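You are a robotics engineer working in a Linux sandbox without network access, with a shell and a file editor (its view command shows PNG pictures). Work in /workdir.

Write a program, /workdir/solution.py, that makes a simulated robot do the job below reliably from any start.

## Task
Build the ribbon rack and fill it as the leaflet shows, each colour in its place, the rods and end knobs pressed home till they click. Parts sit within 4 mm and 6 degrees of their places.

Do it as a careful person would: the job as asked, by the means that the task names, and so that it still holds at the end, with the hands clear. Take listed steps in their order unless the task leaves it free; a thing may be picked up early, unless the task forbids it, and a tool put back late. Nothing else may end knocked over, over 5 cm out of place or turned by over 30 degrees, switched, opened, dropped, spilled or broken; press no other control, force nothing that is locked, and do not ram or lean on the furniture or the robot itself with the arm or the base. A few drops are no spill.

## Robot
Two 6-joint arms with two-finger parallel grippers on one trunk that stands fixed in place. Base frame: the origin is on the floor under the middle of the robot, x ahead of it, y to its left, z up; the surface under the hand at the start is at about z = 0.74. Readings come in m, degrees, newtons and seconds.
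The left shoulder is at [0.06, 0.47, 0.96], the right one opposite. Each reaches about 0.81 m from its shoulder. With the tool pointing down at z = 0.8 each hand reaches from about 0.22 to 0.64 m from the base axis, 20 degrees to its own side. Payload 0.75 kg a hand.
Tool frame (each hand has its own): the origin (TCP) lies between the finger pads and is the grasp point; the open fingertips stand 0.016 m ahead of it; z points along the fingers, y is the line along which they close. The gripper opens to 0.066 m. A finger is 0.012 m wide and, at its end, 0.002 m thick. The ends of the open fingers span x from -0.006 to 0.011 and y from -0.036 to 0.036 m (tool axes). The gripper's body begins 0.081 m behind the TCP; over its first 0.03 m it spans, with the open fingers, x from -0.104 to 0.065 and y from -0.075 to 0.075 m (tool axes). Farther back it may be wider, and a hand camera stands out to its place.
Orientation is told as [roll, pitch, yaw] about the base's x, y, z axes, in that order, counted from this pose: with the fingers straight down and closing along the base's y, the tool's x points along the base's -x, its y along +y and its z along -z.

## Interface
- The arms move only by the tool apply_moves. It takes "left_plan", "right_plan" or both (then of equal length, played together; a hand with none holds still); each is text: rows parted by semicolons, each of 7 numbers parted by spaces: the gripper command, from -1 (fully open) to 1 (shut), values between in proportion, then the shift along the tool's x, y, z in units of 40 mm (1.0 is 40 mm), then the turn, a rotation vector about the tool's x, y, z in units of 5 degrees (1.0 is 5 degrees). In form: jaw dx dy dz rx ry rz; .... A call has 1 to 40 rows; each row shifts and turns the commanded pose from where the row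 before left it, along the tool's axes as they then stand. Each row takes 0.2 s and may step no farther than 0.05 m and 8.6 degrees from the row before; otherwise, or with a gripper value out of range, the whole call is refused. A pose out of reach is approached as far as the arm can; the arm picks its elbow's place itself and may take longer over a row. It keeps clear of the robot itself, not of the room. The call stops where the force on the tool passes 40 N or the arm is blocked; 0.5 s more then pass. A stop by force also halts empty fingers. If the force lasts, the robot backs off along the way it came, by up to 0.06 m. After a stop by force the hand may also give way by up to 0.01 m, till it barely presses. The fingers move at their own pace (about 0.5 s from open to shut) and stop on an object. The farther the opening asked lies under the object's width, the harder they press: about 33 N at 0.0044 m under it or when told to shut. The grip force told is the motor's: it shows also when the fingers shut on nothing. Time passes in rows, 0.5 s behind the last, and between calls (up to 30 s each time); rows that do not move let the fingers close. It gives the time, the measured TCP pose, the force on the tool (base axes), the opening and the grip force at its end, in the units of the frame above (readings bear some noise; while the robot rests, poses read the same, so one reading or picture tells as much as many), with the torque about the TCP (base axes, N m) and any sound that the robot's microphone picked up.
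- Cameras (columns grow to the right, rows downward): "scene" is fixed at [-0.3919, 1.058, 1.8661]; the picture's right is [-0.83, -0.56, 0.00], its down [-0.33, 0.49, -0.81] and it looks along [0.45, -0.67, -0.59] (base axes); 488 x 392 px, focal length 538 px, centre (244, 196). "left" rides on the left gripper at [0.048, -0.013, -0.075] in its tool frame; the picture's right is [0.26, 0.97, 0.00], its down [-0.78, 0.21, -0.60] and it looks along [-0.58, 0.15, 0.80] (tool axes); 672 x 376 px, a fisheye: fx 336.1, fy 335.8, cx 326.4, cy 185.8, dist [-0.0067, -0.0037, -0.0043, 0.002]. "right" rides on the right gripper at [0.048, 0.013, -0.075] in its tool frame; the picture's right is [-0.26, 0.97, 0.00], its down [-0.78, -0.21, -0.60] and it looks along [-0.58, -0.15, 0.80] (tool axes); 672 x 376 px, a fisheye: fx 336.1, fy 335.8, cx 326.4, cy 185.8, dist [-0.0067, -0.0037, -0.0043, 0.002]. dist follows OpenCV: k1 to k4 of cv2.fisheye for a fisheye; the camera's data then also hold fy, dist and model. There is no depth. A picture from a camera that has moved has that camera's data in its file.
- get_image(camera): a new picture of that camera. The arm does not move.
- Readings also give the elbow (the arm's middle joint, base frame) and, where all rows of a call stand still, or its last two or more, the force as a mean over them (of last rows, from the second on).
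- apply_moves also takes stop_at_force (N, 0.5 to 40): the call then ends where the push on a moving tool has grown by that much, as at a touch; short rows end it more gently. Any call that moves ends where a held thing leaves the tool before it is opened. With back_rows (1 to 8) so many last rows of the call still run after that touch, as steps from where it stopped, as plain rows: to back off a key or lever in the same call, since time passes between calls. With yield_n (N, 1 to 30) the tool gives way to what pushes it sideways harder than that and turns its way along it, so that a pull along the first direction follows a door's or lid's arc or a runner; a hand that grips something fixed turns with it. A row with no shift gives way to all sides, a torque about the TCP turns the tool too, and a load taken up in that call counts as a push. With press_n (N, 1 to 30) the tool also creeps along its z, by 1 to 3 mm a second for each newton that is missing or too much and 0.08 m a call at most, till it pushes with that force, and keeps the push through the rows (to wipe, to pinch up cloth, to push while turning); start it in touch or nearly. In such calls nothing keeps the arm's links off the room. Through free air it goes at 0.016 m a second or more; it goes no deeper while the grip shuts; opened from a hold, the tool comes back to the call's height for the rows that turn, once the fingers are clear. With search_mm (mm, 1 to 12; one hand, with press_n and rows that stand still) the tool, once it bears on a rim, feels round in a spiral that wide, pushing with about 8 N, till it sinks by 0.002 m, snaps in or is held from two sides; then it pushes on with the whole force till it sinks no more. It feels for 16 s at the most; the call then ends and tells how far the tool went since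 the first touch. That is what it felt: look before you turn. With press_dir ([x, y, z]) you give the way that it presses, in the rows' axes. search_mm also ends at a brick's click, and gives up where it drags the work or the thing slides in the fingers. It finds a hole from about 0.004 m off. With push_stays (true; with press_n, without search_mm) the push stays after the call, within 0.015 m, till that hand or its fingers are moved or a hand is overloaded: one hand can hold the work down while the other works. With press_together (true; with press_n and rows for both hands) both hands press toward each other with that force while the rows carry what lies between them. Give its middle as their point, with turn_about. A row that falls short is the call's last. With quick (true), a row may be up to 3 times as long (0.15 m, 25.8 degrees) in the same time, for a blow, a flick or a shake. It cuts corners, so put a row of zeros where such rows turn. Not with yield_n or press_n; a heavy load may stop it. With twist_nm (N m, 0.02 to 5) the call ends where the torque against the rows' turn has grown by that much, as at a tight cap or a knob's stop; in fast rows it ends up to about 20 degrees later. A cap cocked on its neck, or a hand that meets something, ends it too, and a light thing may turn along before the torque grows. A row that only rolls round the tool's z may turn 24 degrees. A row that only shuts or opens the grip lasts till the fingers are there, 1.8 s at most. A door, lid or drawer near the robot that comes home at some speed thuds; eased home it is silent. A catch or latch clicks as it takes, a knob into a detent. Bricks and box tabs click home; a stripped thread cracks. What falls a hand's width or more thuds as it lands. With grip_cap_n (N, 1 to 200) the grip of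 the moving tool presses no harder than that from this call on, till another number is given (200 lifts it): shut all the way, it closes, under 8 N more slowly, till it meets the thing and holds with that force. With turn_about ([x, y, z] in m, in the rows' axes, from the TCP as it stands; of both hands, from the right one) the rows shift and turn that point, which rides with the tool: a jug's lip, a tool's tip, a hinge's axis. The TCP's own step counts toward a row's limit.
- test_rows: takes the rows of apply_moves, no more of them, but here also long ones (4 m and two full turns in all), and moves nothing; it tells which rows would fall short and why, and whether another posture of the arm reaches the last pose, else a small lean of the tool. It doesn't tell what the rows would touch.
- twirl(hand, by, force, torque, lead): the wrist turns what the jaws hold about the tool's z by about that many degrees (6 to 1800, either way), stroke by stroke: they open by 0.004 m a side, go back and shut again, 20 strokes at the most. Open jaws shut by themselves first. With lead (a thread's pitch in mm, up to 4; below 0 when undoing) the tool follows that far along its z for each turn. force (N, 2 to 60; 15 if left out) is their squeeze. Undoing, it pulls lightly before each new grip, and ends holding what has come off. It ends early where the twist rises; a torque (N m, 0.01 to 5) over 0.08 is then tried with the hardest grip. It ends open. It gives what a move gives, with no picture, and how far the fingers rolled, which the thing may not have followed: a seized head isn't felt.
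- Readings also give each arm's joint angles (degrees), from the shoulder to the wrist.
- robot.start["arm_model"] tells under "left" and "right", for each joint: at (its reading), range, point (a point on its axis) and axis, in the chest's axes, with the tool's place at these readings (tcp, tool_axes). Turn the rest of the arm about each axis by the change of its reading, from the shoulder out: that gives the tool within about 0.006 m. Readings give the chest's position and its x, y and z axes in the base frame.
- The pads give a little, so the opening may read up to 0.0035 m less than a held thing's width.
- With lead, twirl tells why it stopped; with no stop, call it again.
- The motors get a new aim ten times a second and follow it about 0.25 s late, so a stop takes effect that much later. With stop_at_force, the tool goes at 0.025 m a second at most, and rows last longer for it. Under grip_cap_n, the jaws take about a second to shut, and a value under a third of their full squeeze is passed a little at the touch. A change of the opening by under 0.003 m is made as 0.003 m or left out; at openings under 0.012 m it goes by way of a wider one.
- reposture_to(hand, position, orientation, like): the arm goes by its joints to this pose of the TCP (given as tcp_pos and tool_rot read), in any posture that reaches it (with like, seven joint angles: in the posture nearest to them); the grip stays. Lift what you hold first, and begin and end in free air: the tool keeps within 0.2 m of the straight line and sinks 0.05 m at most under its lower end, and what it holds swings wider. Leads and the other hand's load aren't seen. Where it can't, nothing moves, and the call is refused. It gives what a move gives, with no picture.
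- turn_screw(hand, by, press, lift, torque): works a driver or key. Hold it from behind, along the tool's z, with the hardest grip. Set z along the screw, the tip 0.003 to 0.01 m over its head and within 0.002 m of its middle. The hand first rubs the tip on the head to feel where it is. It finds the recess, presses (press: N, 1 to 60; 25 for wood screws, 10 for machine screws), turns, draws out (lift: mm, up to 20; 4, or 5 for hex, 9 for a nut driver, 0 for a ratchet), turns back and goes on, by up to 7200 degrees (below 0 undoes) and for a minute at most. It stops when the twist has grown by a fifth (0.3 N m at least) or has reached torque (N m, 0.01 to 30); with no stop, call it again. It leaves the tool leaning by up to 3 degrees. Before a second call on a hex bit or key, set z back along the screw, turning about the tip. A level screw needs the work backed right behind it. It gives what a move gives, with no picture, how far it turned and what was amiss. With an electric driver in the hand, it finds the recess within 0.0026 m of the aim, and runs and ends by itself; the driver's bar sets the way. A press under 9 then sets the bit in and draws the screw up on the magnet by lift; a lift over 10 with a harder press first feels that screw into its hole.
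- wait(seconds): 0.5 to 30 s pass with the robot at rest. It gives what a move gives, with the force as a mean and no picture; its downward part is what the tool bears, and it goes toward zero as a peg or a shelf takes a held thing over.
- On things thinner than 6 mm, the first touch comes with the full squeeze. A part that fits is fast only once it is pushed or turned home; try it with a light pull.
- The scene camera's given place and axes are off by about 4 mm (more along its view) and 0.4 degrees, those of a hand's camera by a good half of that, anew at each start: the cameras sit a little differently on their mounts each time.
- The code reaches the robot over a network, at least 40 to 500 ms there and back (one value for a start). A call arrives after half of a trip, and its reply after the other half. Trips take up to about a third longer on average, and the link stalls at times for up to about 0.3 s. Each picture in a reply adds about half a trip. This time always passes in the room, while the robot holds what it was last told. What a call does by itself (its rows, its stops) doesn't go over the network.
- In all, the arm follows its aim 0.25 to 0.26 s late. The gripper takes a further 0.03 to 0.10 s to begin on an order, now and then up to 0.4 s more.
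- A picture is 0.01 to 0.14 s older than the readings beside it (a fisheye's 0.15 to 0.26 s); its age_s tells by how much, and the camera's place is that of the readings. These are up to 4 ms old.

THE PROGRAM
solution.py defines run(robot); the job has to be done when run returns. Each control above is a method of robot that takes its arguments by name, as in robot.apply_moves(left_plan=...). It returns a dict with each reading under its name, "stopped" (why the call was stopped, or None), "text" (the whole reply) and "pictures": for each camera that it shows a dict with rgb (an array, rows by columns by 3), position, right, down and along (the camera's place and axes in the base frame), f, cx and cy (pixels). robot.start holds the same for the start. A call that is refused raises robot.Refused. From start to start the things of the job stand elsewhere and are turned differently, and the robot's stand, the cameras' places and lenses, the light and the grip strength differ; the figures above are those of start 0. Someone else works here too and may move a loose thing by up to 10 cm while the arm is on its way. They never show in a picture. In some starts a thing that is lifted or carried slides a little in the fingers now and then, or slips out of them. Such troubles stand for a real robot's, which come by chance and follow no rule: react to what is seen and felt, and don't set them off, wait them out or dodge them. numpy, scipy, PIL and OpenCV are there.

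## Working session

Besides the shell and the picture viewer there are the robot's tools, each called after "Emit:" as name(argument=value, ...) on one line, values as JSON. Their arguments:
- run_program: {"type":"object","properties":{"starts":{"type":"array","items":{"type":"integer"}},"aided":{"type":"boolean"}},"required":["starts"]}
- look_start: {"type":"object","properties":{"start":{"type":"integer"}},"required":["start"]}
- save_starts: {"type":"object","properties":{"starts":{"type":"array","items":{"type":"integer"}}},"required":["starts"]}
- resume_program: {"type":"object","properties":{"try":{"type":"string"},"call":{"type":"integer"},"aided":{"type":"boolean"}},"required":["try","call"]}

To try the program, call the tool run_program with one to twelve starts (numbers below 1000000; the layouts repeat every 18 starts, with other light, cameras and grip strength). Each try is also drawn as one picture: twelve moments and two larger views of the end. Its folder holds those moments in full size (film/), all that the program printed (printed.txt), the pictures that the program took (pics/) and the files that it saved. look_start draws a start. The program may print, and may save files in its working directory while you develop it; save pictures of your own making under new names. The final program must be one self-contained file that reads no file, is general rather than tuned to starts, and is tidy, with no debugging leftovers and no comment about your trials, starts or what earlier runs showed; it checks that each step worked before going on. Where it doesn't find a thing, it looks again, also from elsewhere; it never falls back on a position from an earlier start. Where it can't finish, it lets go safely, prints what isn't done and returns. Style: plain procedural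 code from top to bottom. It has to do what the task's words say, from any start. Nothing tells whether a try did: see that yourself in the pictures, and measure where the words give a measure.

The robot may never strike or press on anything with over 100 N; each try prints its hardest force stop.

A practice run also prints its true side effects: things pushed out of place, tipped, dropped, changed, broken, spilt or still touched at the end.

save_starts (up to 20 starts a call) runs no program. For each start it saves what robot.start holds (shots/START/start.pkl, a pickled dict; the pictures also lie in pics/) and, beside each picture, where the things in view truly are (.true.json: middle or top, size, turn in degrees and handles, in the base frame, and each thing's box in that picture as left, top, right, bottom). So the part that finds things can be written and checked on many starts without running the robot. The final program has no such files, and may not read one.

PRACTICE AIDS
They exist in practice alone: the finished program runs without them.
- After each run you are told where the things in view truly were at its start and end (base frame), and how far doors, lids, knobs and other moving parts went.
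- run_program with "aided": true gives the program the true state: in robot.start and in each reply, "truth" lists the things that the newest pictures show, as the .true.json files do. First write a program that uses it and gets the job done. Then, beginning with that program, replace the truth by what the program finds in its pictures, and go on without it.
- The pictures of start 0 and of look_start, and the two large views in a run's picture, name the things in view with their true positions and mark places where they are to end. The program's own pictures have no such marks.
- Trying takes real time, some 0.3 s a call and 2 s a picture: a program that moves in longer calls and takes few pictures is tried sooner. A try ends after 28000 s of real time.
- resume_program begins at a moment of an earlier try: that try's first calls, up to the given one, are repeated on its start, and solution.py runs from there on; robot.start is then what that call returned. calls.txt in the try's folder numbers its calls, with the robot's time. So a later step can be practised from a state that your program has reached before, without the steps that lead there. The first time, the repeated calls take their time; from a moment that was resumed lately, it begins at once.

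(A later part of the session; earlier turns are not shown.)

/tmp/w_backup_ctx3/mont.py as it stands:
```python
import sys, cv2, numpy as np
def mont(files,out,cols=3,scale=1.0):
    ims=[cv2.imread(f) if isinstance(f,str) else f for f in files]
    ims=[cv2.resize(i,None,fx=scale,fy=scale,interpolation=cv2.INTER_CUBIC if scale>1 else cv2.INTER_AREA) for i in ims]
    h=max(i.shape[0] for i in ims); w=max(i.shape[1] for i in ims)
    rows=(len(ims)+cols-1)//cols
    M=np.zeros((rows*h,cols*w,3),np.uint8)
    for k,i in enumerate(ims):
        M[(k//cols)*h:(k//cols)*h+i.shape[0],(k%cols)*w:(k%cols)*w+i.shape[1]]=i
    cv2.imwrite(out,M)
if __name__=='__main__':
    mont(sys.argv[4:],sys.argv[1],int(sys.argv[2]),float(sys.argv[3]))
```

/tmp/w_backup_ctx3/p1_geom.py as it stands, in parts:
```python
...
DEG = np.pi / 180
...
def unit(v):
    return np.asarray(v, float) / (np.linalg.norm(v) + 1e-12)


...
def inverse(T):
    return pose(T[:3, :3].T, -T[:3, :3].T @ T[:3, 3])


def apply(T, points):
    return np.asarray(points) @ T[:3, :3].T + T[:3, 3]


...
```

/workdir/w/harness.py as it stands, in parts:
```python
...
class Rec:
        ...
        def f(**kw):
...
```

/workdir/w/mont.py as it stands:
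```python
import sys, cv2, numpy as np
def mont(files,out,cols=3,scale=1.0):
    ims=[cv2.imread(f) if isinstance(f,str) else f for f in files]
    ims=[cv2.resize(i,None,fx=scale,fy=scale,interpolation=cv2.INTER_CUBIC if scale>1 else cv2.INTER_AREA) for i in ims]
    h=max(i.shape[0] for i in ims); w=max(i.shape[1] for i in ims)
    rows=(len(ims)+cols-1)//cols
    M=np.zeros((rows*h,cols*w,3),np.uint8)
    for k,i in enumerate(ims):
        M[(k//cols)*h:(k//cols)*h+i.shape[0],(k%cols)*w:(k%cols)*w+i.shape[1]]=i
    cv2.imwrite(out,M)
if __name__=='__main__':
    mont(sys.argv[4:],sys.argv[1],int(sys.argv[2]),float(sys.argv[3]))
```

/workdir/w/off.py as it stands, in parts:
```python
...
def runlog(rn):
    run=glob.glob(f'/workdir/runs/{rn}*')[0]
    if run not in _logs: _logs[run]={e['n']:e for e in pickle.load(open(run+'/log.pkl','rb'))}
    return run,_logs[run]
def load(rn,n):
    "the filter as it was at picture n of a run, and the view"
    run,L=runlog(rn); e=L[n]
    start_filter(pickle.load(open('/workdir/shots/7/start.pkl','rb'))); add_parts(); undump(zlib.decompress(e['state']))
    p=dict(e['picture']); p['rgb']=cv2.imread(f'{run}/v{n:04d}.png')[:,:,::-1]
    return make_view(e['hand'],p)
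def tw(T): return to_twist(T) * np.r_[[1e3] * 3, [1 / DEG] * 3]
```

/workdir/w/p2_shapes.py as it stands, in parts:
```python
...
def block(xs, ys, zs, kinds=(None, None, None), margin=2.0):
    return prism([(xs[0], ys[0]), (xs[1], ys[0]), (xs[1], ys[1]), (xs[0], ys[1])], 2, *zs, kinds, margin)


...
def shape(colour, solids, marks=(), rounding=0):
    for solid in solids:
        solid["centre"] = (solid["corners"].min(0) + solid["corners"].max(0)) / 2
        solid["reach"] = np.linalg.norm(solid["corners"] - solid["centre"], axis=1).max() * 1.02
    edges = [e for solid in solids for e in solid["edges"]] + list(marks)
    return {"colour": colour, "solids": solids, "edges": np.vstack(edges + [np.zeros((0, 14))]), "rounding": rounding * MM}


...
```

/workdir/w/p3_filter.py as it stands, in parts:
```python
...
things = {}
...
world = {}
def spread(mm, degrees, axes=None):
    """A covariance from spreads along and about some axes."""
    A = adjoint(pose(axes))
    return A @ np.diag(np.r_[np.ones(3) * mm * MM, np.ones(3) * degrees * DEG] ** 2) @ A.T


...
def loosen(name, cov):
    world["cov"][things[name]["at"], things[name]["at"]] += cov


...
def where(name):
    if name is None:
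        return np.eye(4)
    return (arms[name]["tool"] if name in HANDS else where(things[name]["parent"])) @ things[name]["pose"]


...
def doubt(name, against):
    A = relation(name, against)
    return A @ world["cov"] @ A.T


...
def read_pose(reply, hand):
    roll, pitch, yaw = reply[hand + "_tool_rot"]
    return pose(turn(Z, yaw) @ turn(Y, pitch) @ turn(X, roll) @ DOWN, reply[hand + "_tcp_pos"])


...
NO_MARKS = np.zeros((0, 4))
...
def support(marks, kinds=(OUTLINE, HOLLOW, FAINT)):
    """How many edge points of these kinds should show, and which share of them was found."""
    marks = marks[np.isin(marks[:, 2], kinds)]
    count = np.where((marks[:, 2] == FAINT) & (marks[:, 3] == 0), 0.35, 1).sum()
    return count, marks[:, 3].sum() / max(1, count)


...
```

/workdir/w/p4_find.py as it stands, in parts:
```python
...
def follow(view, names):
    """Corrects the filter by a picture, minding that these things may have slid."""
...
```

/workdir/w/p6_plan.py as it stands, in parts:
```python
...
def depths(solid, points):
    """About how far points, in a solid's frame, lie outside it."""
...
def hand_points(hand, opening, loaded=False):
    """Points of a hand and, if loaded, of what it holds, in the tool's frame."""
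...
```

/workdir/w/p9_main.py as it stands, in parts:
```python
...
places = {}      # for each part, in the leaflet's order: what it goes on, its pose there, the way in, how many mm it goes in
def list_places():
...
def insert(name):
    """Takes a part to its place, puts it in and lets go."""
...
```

View /workdir/w/a.png

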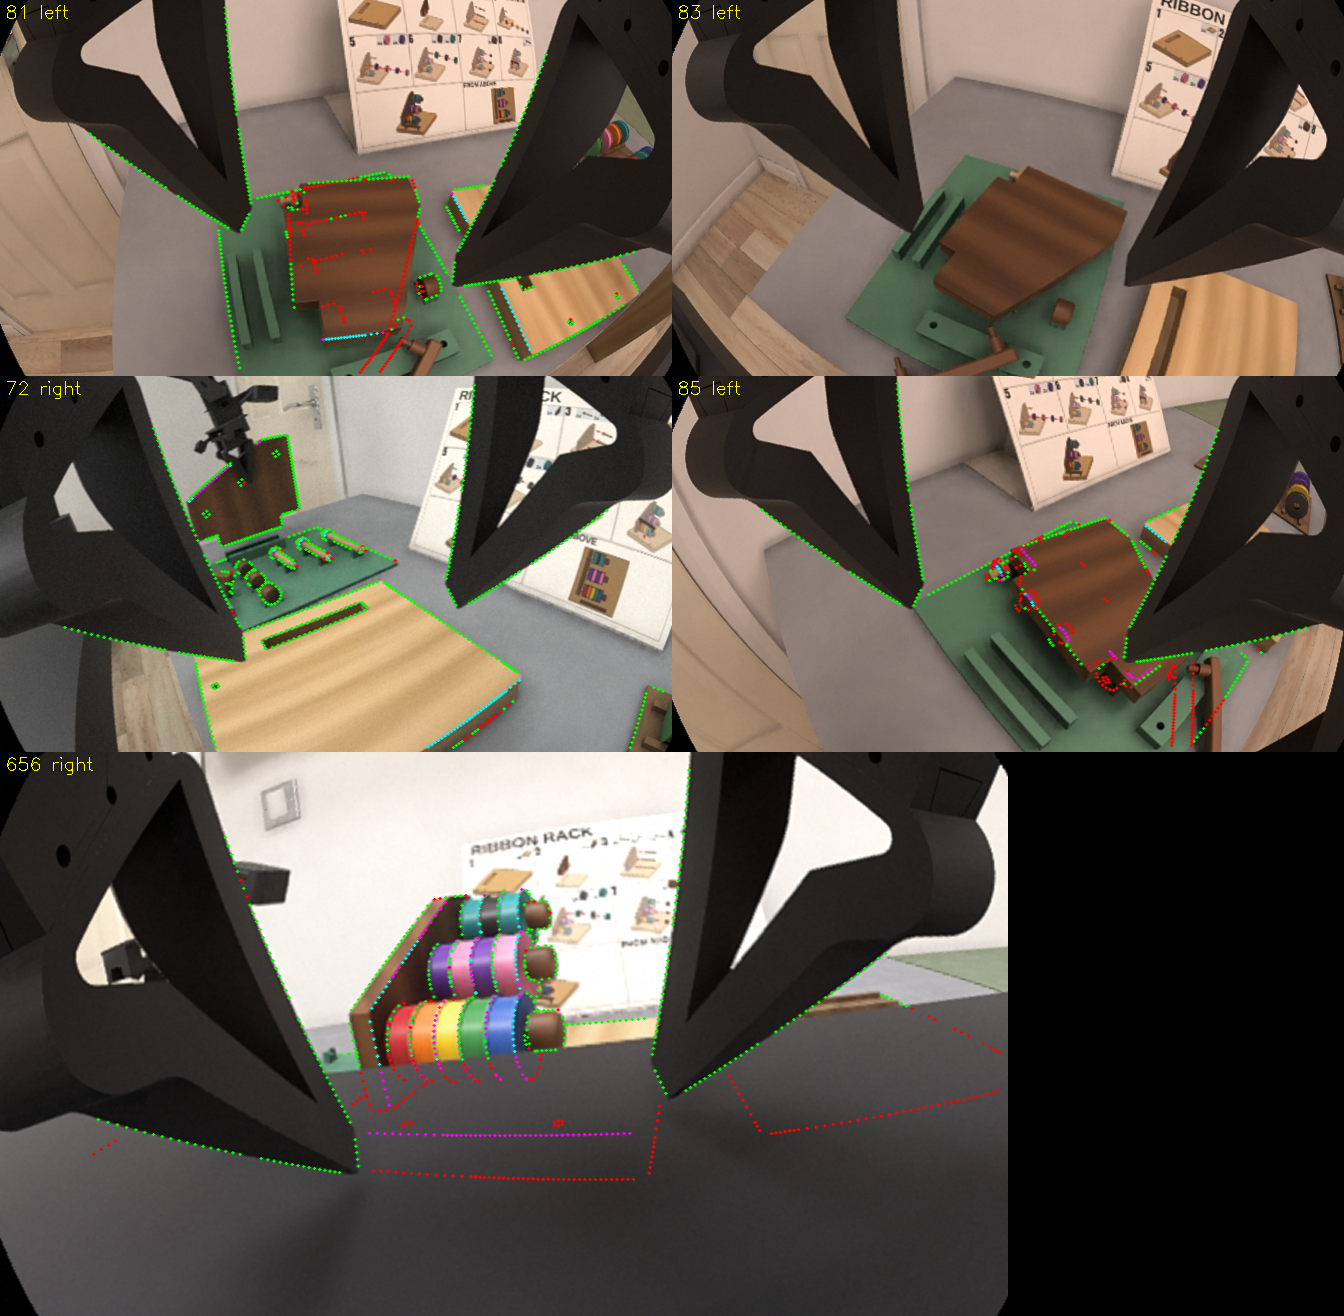

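```bash
cd /workdir; grep -B12 -A3 "TROUBLE bar" runs/023_start5/log.txt | cut -c1-210 | tail -9; grep -E "^found|try bar" runs/023_start5/log.txt | cut -c1-90; echo ...; grep -B9 "TROUBLE knob 3" runs/023_start12/log.txt | cut -c1-170; echo ...;  grep -B14 "TROUBLE spool 6" runs/023_start12/log.txt | cut -c1-150; echo; grep -B34 "TROUBLE rod 2" runs/023_start5/log.txt | grep -E "entered|push| r "| cut -c1-150
```

```text
== done knob 3 call 620
step right bar merit 0.3 G [  0.  50.   8. 116. 116. -21.] q [74. 62. 44. -1. 51.  2.]
  #621 l t1014 n14 at [ 300.  360. 1031.] err [-0.3 -0.   1.  -0.  -0.3 -0.2] F [3.4, -2.4, 1.1] gap 0.0 g 23.9
  #622 r t1019 n15 at [233. 142. 840.] err [ 1.   0.8 -1.2  0.  -0.1 -0.1] F [0.6, 1.5, 2.6] gap 29.9 g 0.2
  #623 r see mat:9/1.00 base:50/0.92 bar:97/0.08 up:57/1.00
TROUBLE bar the bar is not where it was
  #624 r t1025 n16 at [ 300. -360. 1030.] err [-0.5  0.2 -0.3 -0.  -0.2  0. ] F [4.2, 2.3, 1.4] gap 29.9 g 0.0
  #625 r t1027 n6 at [ 285. -156. 1011.] err [ 0.9 -1.3 -0.2  0.  -0.2  0. ] F [-3.2, -4.6, -2.0] gap 66.0 g 0.0
  #626 r see mat:25/0.92 tray:92/1.00 base:89/1.00 up:44/1.00 knob1:20/0.90 knob2:21/0.94 knob3:20/0.95 s1:19/0.95 s2:3/1.00 s3:19/0.84 s4:18/0.89 s5:18/0.94 s6:11/0.91 s7:17/1.00 s8:26/0.92 s9:14/0.93 s10:28/0
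  #15 l see try bar 6 [253. 217. 774.  -3.   3. 157.] mat:86/0.77 base:50/1.00 bar:26/0.92
  #632 l see try bar 6 [266. 209. 755.  -3.  98.   4.] mat:52/1.00 tray:28/0.96 base:85/0.
...
step left knob 3 merit 0.39 G [ -0.   2.   8. 107. 107. -34.] q [  24.   29.  121.   70.   33. -126.]
  #562 l t948 n7 at [379. 250. 820.] err [ 0.1  1.5 -0.6 -0.1  0.   0.2] F [5.1, -2.3, -2.1] gap 41.8 g 0.1
  #563 l see mat:104/0.99 base:69/0.93 bar:58/0.91 up:65/0.98 knob3:56/0.91
  #564 l t950 n3 at [380. 226. 788.] err [1.5 0.7 0.8 0.  0.2 0.2] F [-3.6, 1.9, 2.2] gap 41.8 g 0.0
  #565 l see mat:76/1.00 base:37/0.97 bar:66/0.75 up:32/0.97 knob3:58/0.74
  #566 l t952 n3 at [380. 212. 768.] err [ 0.8 -0.1  0.6  0.1  0.2  0.2] F [-3.7, 2.0, 2.1] gap 41.8 g 0.0
  #567 l t954 n0 at [381. 211. 768.] err  F [-5.4, 2.8, 2.3] gap 29.0 g 32.8
  #568 l t955 n0 at [381. 210. 769.] err  F [-2.9, 1.0, 2.6] gap 42.0 g 0.0
  #569 l t957 n4 at [380. 238. 809.] err [-0.  -0.7 -0.5 -0.3  0.  -0.2] F [3.8, -1.7, -4.2] gap 42.0 g 0.1
TROUBLE knob 3 the knob 3 is not between the fingers
--
step left knob 3 merit 0.39 G [ -0.   2.   8. 107. 107. -34.] q [  25.   29.  121.   70.   33. -126.]
  #580 l t979 n8 at [378. 248. 821.] err [-0.1 -0.6 -0.2  0.1 -0.1  0.1] F [1.0, 0.0, 1.8] gap 42.0 g 0.0
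  #581 l see mat:105/0.99 base:70/0.93 bar:58/0.98 up:67/1.00 knob3:56/0.86
  #582 l t982 n3 at [380. 223. 788.] err [ 0.7 -1.6  0.9  0.  -0.4 -0.1] F [-2.3, 1.6, 2.0] gap 42.0 g 0.0
  #583 l see mat:82/0.99 base:37/1.00 bar:63/0.46 up:31/1.00 knob3:58/0.66
  #584 l t984 n3 at [380. 211. 767.] err [-1.3  0.2 -0.1  0.1 -0.2 -0. ] F [-3.9, 2.4, 2.4] gap 42.0 g 0.1
  #585 l t986 n0 at [380. 210. 767.] err  F [-4.7, 3.9, 4.9] gap 29.0 g 33.5
  #586 l t987 n0 at [381. 210. 767.] err  F [-4.0, 1.4, 2.8] gap 42.0 g 0.0
  #587 l t989 n4 at [379. 238. 806.] err [-0.6 -0.6 -1.4  0.1  0.1  0.1] F [3.2, -1.4, -4.2] gap 42.0 g 0.1
TROUBLE knob 3 the knob 3 is not between the fingers
...
  #219 l t349 n3 at [343.  85. 815.] err [-0.1  0.5 -0.3 -0.1  0.1 -0.1] F [-4.1, 3.1, 2.4] gap 0.0 g 23.4
  #220 l see base:80/0.89 up:88/0.95
  #221 l t351 n1 at [342.  78. 816.] err [-0.7 -0.   0.3 -0.1  0.1 -0.1] F [-3.4, 3.0, 3.6] gap 0.0 g 23.8
  #222 r t357 n28 at [ 302. -107.  836.] err [ 0.4 -0.5 21.  -0.1  0.1  0. ] F [0.8, -0.2, 2.5] gap 54.2 g 33.2
  #223 r see mat:9/1.00 base:53/0.91 bar:27/0.89 up:78/0.91 rod1:29/0.86 knob1:8/1.00 s6:104/0.92
  #224 r t360 n4 at [309. -75. 817.] err [ 1.9  4.   4.5  0.2 -0.3 -0. ] F [-0.5, -4.4, 2.0] gap 54.2 g 32.9
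  #225 r see mat:9/1.00 base:50/0.94 bar:27/0.96 up:70/0.80 rod1:36/0.61 rod2:10/0.90 rod3:23/0.91 knob1:11/1.00 s6:104/0.88
  #226 r t361 n1 at [309. -75. 816.] err [ 1.9  4.1  4.3  0.2 -0.3 -0.1] F [-1.1, -0.5, 1.7] gap 54.2 g 33.3
  #227 r see mat:9/1.00 base:49/0.98 bar:28/0.93 up:72/0.88 rod1:36/0.72 rod2:10/1.00 rod3:22/0.91 knob1:11/1.00 s6:104/0.88
  #228 r t363 n1 at [308. -76. 815.] err [ 1.5  3.6  3.7  0.1 -0.1 -0.3] F [0.1, 0.7, 1.8] gap 54.2 g 33.1
  #229 r see f-1:61/0.82 mat:9/1.00 base:48/1.00 bar:28/0.93 up:71/0.87 rod1:37/0.78 rod2:11/0.82 rod3:21/0.90 knob1:11/1.00 s6:104/0.87
  #230 r t365 n1 at [309. -77. 815.] err [ 1.8  2.6  3.4  0.3 -0.2 -0.4] F [0.7, -0.5, 2.8] gap 54.2 g 33.3
  #231 r see mat:9/0.89 base:46/0.98 bar:29/0.97 up:59/0.94 rod1:37/0.74 rod2:11/0.73 rod3:20/0.90 knob1:10/0.97 s6:104/0.89
  #232 r t367 n2 at [308. -78. 817.] err [ 0.5  3.7  2.6  0.4 -0.3 -0. ] F [1.9, 5.5, -4.2] gap 54.2 g 33.2
TROUBLE spool 6 the spool 6 does not line up with its place

  #176 r t278 n7 at [385. -68. 852.] err [-0.3  0.2  0.6  0.1  0.   0. ] F [-5.1, -4.1, 0.9] gap 10.5 g 31.0
  #177 r see base:71/0.99 bar:35/0.32 up:40/0.93 rod1:62/0.94 rod2:43/0.89
  #178 r t280 n3 at [391. -41. 850.] err [-0.2  0.1 -0.5  0.3 -0.2 -0.1] F [-5.7, -4.6, 0.6] gap 10.5 g 31.2
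  #180 r see base:80/0.99 bar:27/0.22 up:59/1.00 rod1:62/0.90 rod2:44/0.95
  #181 r t283 n6 at [394. -26. 850.] err [ 0.7 -0.9 -1.  -0.1 -0.   0.1] F [-5.4, -5.3, 1.3] gap 10.5 g 31.3
  #182 r see f-1:65/0.82 base:74/0.99 bar:26/0.23 up:69/0.97 rod1:54/0.91 rod2:48/0.94
   entered rod 2 5.6 [ 0.6 -5.8 -0.4  0.4  0.   0.3]
  #183 r t285 n1 at [396. -22. 851.] err [ 1.5 -2.   0.  -0.3  0.3  0.5] F [-10.7, -18.2, 3.9] gap 10.5 g 31.0
   push 6 short 1.7
  #184 r t286 n1 at [396. -22. 850.] err [ 1.3 -1.5 -0.3 -0.2 -0.2  0.4] F [2.7, -10.3, 0.6] gap 10.5 g 30.5
   push 10 short 1.2
  #185 r t288 n1 at [396. -21. 851.] err [ 1.3 -1.1 -0.  -0.2 -0.   0.2] F [-1.8, -15.3, -0.7] gap 10.5 g 31.2
   push 14 short 0.9
  #186 r t289 n1 at [395. -20. 851.] err [ 0.6  0.8  0.7 -0.1 -0.1 -0.1] F [-1.9, -15.8, -0.5] gap 10.5 g 31.1
   push 18 short -0.9
  #187 r t290 n1 at [395. -19. 853.] err [ 0.8  1.6  1.9  0.1 -0.2 -0. ] F [-3.1, -16.6, 1.1] gap 10.5 g 31.0
   push 22 short -1.8
  #188 r t292 n1 at [395. -18. 853.] err [ 0.5  2.8  2.7  0.4 -0.1 -0.1] F [-8.3, -21.4, 0.4] gap 10.5 g 31.5
   push 26 short -2.9
  #189 r t293 n1 at [395. -15. 855.] err [ 0.7  5.   3.8  0.6 -0.3 -0.5] F [-3.5, -19.6, -0.2] gap 10.5 g 31.2
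   push 30 short -5.1
  #190 r t294 n1 at [395. -15. 855.] err [ 0.3  0.2  0.4  0.1 -0.  -0. ] F [-1.7, -1.9, -0.6] gap 10.5 g 30.6
  #191 r t296 n6 at [391. -40. 855.] err [ 0.9  0.7 -0.2  0.  -0.2 -0.2] F [6.2, 6.1, -0.8] gap 10.5 g 31.4
```

```bash
cd /workdir/w; cat > t1.py <<'E'
from off import *
run,L=runlog('023_start12'); print(L[222]['reply']['text'].split('chest axes')[1][50:600])
for rn in ('023_start0','023_start5'):
    run,L=runlog(rn); print(rn)
    for n,e in L.items():
        if e['name']=='get_image' and e['hand']=='right' and 'rod 1' in e.get('marks',{}) and len(e['marks']['rod 1'])>25 and 120<n<460:
            v=load(rn,n)
            if things['rod 1']['parent']!='upright': continue
            list_places() if not places else 0
            b=tw(inverse(places['rod 1'][1])@things['rod 1']['pose'])
            loosen('rod 1',spread(0.1,1.5)); follow(v,e['names'])
            a=tw(inverse(places['rod 1'][1])@things['rod 1']['pose']); sd=np.sqrt(np.diag(doubt('rod 1','upright')))/DEG
            if n%2: print(n,'was',b[[3,5]].round(1),'now',a[[3,5]].round(1),'sd',sd[[3,5]].round(1),'%d/%.2f'%support(v['marks'].get('rod 1',NO_MARKS)),'up',tw(things['upright']['pose'])[3:].round(1))
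E
python3 t1.py
```

```text
0]]
stops so far: 1
023_start0
155 was [0.  0.2] now [-0.7  0.8] sd [0.9 0.8] 56/0.86 up [ 0.1 -0.   0. ]
157 was [0.  0.2] now [-0.5  0.6] sd [1.  0.8] 53/0.89 up [ 0.1 -0.1  0. ]
191 was [-0.1  0.2] now [-0.8  0.2] sd [0.9 1. ] 42/0.93 up [-0.4 -0.3  0.1]
201 was [-0.1  0.2] now [0.  0.7] sd [0.9 0.9] 36/0.86 up [-0.1 -0.2  0.1]
209 was [-0.1  0.2] now [-0.1  0.6] sd [1.  0.9] 35/0.85 up [ 0.2 -0.2 -0. ]
217 was [-0.2  0.2] now [-0.4  0.5] sd [1.  0.9] 39/0.88 up [ 0.4 -0.1 -0.1]
225 was [-0.3  0.2] now [-0.7  0.7] sd [1.  0.8] 44/0.91 up [ 0.5 -0.1  0. ]
227 was [-0.3  0.2] now [-0.3  0.2] sd [1.  0.9] 36/0.91 up [ 0.7 -0.1 -0.1]
233 was [-0.3  0.2] now [-0.1 -0.1] sd [1.2 0.8] 29/0.92 up [ 0.6 -0.1 -0.1]
265 was [-0.1  0.1] now [-1.3 -1.3] sd [0.4 0.5] 30/1.00 up [ 0.8 -0.   0.1]
273 was [-0.1  0.1] now [-0.3 -1. ] sd [0.3 0.4] 36/0.97 up [0.3 0.  0.4]
295 was [ 0. -0.] now [-0.2 -0.2] sd [0.3 0.3] 39/1.00 up [ 0.4 -0.  -0. ]
321 was [-0.  -0.1] now [-0.1  0.2] sd [0.5 0.3] 23/0.81 up [ 0.8 -0.1 -0.2]
345 was [ 0.  -0.1] now [-0.1 -0.3] sd [0.4 0.3] 18/0.88 up [ 1.  -0.2 -0.1]
379 was [-0.1 -0.1] now [-0.2 -0.5] sd [0.3 0.2] 17/0.90 up [ 1.3 -0.1  0.2]
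023_start5
153 was [0. 0.] now [-1.4  0.2] sd [0.6 0.4] 104/0.97 up [ 0.8  0.2 -0.2]
177 was [-0.2 -0. ] now [-0.8  0.3] sd [0.8 0.7] 59/0.93 up [ 0.1  0.1 -0.1]
207 was [-0.2 -0.1] now [-0.8  0.7] sd [0.9 0.9] 41/0.80 up [-0.2 -0.1 -0.2]
209 was [-0.2 -0.1] now [-1.1  0.6] sd [0.9 0.9] 32/0.90 up [-0.7 -0.2 -0.3]
219 was [-0.2 -0.1] now [-0.3 -0. ] sd [1.2 1.2] 13/0.82 up [-0.4 -0.1 -0.2]
243 was [-0.2 -0. ] now [-0.3  0.1] sd [0.8 0.9] 36/0.98 up [-0.1 -0.1 -0. ]
315 was [-0.1 -0.2] now [-1.  -0.7] sd [0.3 0.3] 35/0.98 up [ 0.3 -0.2  0.1]
337 was [-0.1 -0.2] now [-0.1 -0.7] sd [0.3 0.2] 31/0.88 up [ 0.3 -0.1 -0. ]
387 was [-0.2 -0.3] now [-0.4 -0.8] sd [0.4 0.2] 16/0.79 up [ 1.4 -0.2  0.1]
421 was [-0.2 -0.4] now [-0.5 -0.5] sd [0.3 0.2] 14/0.76 up [ 1.3 -0.1  0.1]
```

```bash
cd /workdir/w; cat > t1.py <<'E'
from off import *
run,L=runlog('023_start12')
for n in (222,224):
    r=L[n]['reply']; print({k:v for k,v in r.items() if 'right' in k or 'elbow' in k}, r['left_tcp_pos'], r['left_tool_rot'])
v=load('023_start12',656); E=where('right eye'); print(E)
def ray(v,u):
    l=v['lens']; p=cv2.fisheye.undistortPoints(np.array([[u]],float),np.array([[l['f'],0,l['cx']],[0,l['fy'],l['cy']],[0,0,1]]),np.array(l['dist']))[0,0]
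    E=where(v['hand']+' eye'); return E[:3,3],E[:3,:3]@unit([p[0],p[1],1])
for u in ((330/1.5,(1072-752)/1.5),(650/1.5,(1038-752)/1.5),(1000/1.5,(993-752)/1.5)):
    o,d=ray(v,(671-u[0],375-u[1])); print([ (o+d*(z-o[2])/d[2]).round(3) for z in (0.80,0.82,0.83)])
v=load('023_start3',81); print(where('left eye')[:3,3]); 
v=load('023_start3',83)
for u in ((955-672,77),(1130-672,110),(790-672,230),(800-672,375)):
    o,d=ray(v,(671-u[0],375-u[1])); print((o+d*(0.74-o[2])/d[2]).round(3))
print(world['middle'])
E
python3 t1.py; python3 - <<'E'
import cv2,numpy as np,sys
sys.path.insert(0,'/workdir/w')
from mont import mont
ims=[cv2.resize(cv2.imread(f'/workdir/shots/{s}/pics/'+sorted(f for f in __import__('os').listdir(f'/workdir/shots/{s}/pics') if 'scene' in f and f.endswith('png'))[0]),None,fx=1.3,fy=1.3) for s in (0,3,12,17)]
mont(ims,'/workdir/w/a.png',2,1)
E
```

```text
{'left_elbow': [0.2692, 0.333, 1.1359], 'right_tcp_pos': [0.2982, -0.1094, 0.8357], 'right_tool_rot': [-52.5, -12.0, 99.7], 'right_wrist_force': [0.8, -0.2, 2.5], 'right_wrist_torque': [0.02, 0.15, 0.02], 'right_finger_gap': 0.0542, 'right_grip_force': 33.2, 'right_joint angles': [74.4, 22.6, 0.0, 127.2, -97.9, 42.0, 66.6], 'right_elbow': [0.1061, -0.306, 1.214], 'right hand out of reach, approached as far as the arm can': "row 28 (row 28: the arm would meet the robot's body; short by 0.019 m and 1.0 degrees)", "right joints allow a turn about the tool's z of": [0.0, 0.0]} [0.3346, 0.073, 0.8163] [2.7, -66.1, -121.2]
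{'left_elbow': [0.2692, 0.333, 1.1359], 'right_tcp_pos': [0.3034, -0.0764, 0.8167], 'right_tool_rot': [-53.1, -13.0, 99.5], 'right_wrist_force': [-0.5, -4.4, 2.0], 'right_mean force': [-0.55, -3.4, 2.35], 'right_wrist_torque': [0.0, 0.02, 0.03], 'right_finger_gap': 0.0542, 'right_grip_force': 32.9, 'right_joint angles': [75.2, 29.6, 0.0, 119.8, -97.5, 42.8, 67.4], 'right_elbow': [0.111, -0.2773, 1.192], "right joints allow a turn about the tool's z of": [100.0, -30.0]} [0.3349, 0.0729, 0.8162] [2.7, -66.1, -121.2]
[[-0.15  0.27  0.95  0.01]
 [ 0.98 -0.12  0.19 -0.1 ]
 [ 0.16  0.96 -0.25  0.89]
 [ 0.    0.    0.    1.  ]]
[array([0.3 , 0.09, 0.8 ]), array([0.23, 0.04, 0.82]), array([0.2 , 0.02, 0.83])]
[array([ 0.3 , -0.13,  0.8 ]), array([ 0.23, -0.12,  0.82]), array([ 0.2 , -0.12,  0.83])]
[array([ 0.29, -0.4 ,  0.8 ]), array([ 0.23, -0.33,  0.82]), array([ 0.19, -0.3 ,  0.83])]
[0.28 0.3  1.08]
[0.84 0.51 0.74]
[0.87 0.13 0.74]
[0.37 0.53 0.74]
[0.21 0.38 0.74]
[ 0.44 -0.09  0.74]
```

View /workdir/w/a.png

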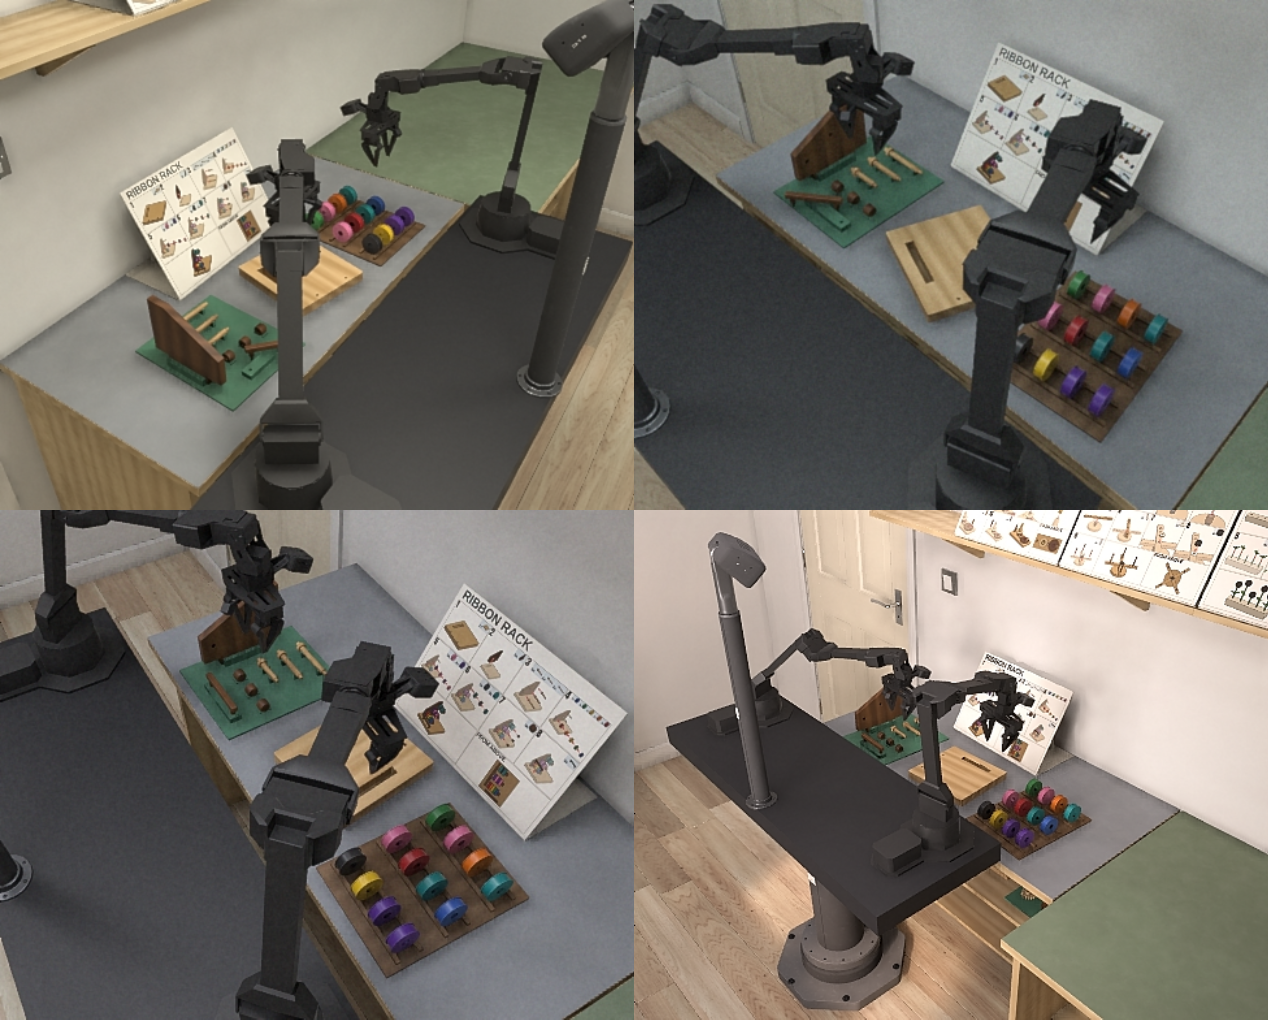

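```bash
cd /workdir; for s in 0 2 5 12; do echo "== $s"; grep -E "entered|placed (rod|knob|up|bar)" runs/023_start$s/log.txt | awk '/entered spool/{printf "s%s:%s ", $3,$4; next} /entered/{printf "%s%s:%s ", $2,$3,$4; next}' | cut -c1-700; echo; grep -E "placed" runs/023_start$s/log.txt | grep -E "rod|knob|upr|bar" | cut -c1-75; done; cat > w/t1.py <<'E'
from off import *
v=load('023_start12',223)
P=shape(None,[block((-200,190),(-600,600),(780,833))])
for n in (222,224,226):
    r=runlog('023_start12')[1][n]['reply']; T=read_pose(r,'right'); pts=apply(T,hand_points('right',0.054))
    d=depths(P['solids'][0],pts); print(d.min(), pts[d.argmin()], hand_points('right',0.054)[d.argmin()])
E
cd w; python3 t1.py
```

```text
== 0
upright0.2:[ upright1.1:[ upright5.1:[ rod1:7.4 rod2:6.6 rod3:0.0 rod3:0.2 rod3:0.4 rod3:0.9 rod3:1.7 rod3:7.6 s6:7.9 s11:6.5 s2:6.5 s9:7.2 s8:8.3 s3:8.4 s5:7.8 s4:5.5 s10:7.9 s7:7.6 s1:7.7 s12:8.9 knob1:2.4 knob1:2.7 knob1:2.3 knob1:4.2 knob1:3.6 knob1:3.9 knob1:5.4 

   placed upright 124/0.98 [ 0.1  1.3  0.3 -0.1 -0.  -0.2] base [439.  -98.
   placed rod 1 84/0.92 [ 0.1  0.1  0.4 -0.1 -0.   0.1] base [438.1 -99.  7
   placed rod 2 84/0.92 [-0.  -0.1  0.4 -0.   0.   0.1] base [438.8 -98.8 7
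   placed rod 3 84/0.86 [ 0.1 -0.1  0.  -0.1 -0.   0.3] base [439.9 -98.8 7
== 2
upright6.3:[ rod1:0.9 rod1:8.3 rod2:7.0 rod3:1.8 rod3:-0.0 rod3:2.1 rod3:3.4 rod3:3.3 rod3:2.9 rod3:2.2 rod3:3.3 rod3:3.7 rod3:6.7 rod3:6.9 rod3:8.2 rod3:8.1 rod3:6.1 

   placed upright 131/0.97 [ 0.4  1.5  0.6 -0.   0.2 -0.1] base [395.3 -44.
   placed rod 1 82/0.90 [ 0.1  0.1  0.3 -0.3  0.  -0. ] base [394.6 -43.2 7
   placed rod 2 78/0.90 [-0.  -0.1  0.5  0.1  0.  -0.1] base [395.7 -43.1 7
== 5
upright5.8:[ rod1:1.5 rod1:-0.2 rod1:0.3 rod1:8.1 rod2:5.6 rod2:5.0 rod3:6.6 s6:7.4 s11:7.8 s2:7.1 s9:8.2 s8:7.7 s3:8.3 s5:7.5 s4:7.4 s10:6.9 s7:7.8 s1:7.0 s12:7.4 knob1:2.8 knob1:2.0 knob1:5.8 knob2:-0.4 knob2:3.1 knob2:3.4 knob2:4.2 knob3:2.7 knob3:5.8 bar8.4:[ 

   placed upright 127/1.00 [ 0.2  1.3  0.4 -0.1  0.  -0.2] base [376.  -31.
   placed rod 1 106/0.97 [ 0.4  0.1  0.3 -0.4  0.  -0. ] base [375.6 -27.8 
   placed rod 2 77/0.90 [ 0.2  0.   0.4 -0.3  0.   0.1] base [375.1 -28.5 7
   placed rod 3 75/0.94 [ 0.1 -0.1  0.5  0.2 -0.  -0.1] base [374.5 -28.7 7
   placed knob 1 40/0.98 [-0.3 -0.1 -0.  -0.  -0.  -0. ] base [375.5 -24.7 
   placed knob 2 41/0.99 [-0.  -0.3 -0.4 -0.  -0.   0. ] base [377.  -23.3 
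   placed knob 3 36/0.98 [-0.3 -0.1 -0.1 -0.  -0.  -0.1] base [377.7 -24.3 
   placed bar 96/0.97 [ 0.6  0.1 -0.5  0.1 -0.  -0.2] base [377.1 -25.1 768
== 12
upright7.0:[-0.5 rod1:-0.3 rod1:-0.1 rod1:7.9 rod2:6.5 rod3:4.7 s6:-0.3 s6:7.5 s11:6.8 s2:7.1 s9:6.7 s8:8.2 s3:7.9 s5:7.7 s4:7.1 s10:8.4 s7:7.7 s1:7.2 s12:8.4 knob1:2.2 knob1:0.3 knob1:4.2 knob2:3.3 knob2:7.1 knob3:3.8 knob3:1.2 knob3:7.7 

   placed upright 130/0.95 [ 0.2  1.4  0.4 -0.   0.3 -0.2] base [376.5 -31.
   placed rod 1 98/0.87 [ 0.   0.   0.1 -0.2  0.  -0.2] base [375.8 -29.7 7
   placed rod 2 81/0.88 [-0.1 -0.2  0.2 -0.   0.   0. ] base [376.9 -29.9 7
   placed rod 3 76/0.92 [ 0.1 -0.1  0.5  0.2  0.  -0. ] base [377.  -30.3 7
   placed knob 1 42/1.00 [-0.3 -0.2  0.  -0.  -0.  -0. ] base [376.  -29.  
   placed knob 2 37/0.99 [ 0.   0.1  0.1 -0.  -0.  -0. ] base [377.9 -28.6 
   placed knob 3 34/0.94 [-0.1  0.1  0.4 -0.  -0.  -0.1] base [377.2 -28.6 
-0.004101691888490411 [ 0.18 -0.14  0.83] [ 0.01  0.07 -0.09]
-0.012318967525508873 [ 0.17 -0.13  0.82] [ 0.03  0.07 -0.12]
-0.013429674111866241 [ 0.17 -0.13  0.82] [ 0.03  0.07 -0.12]
```

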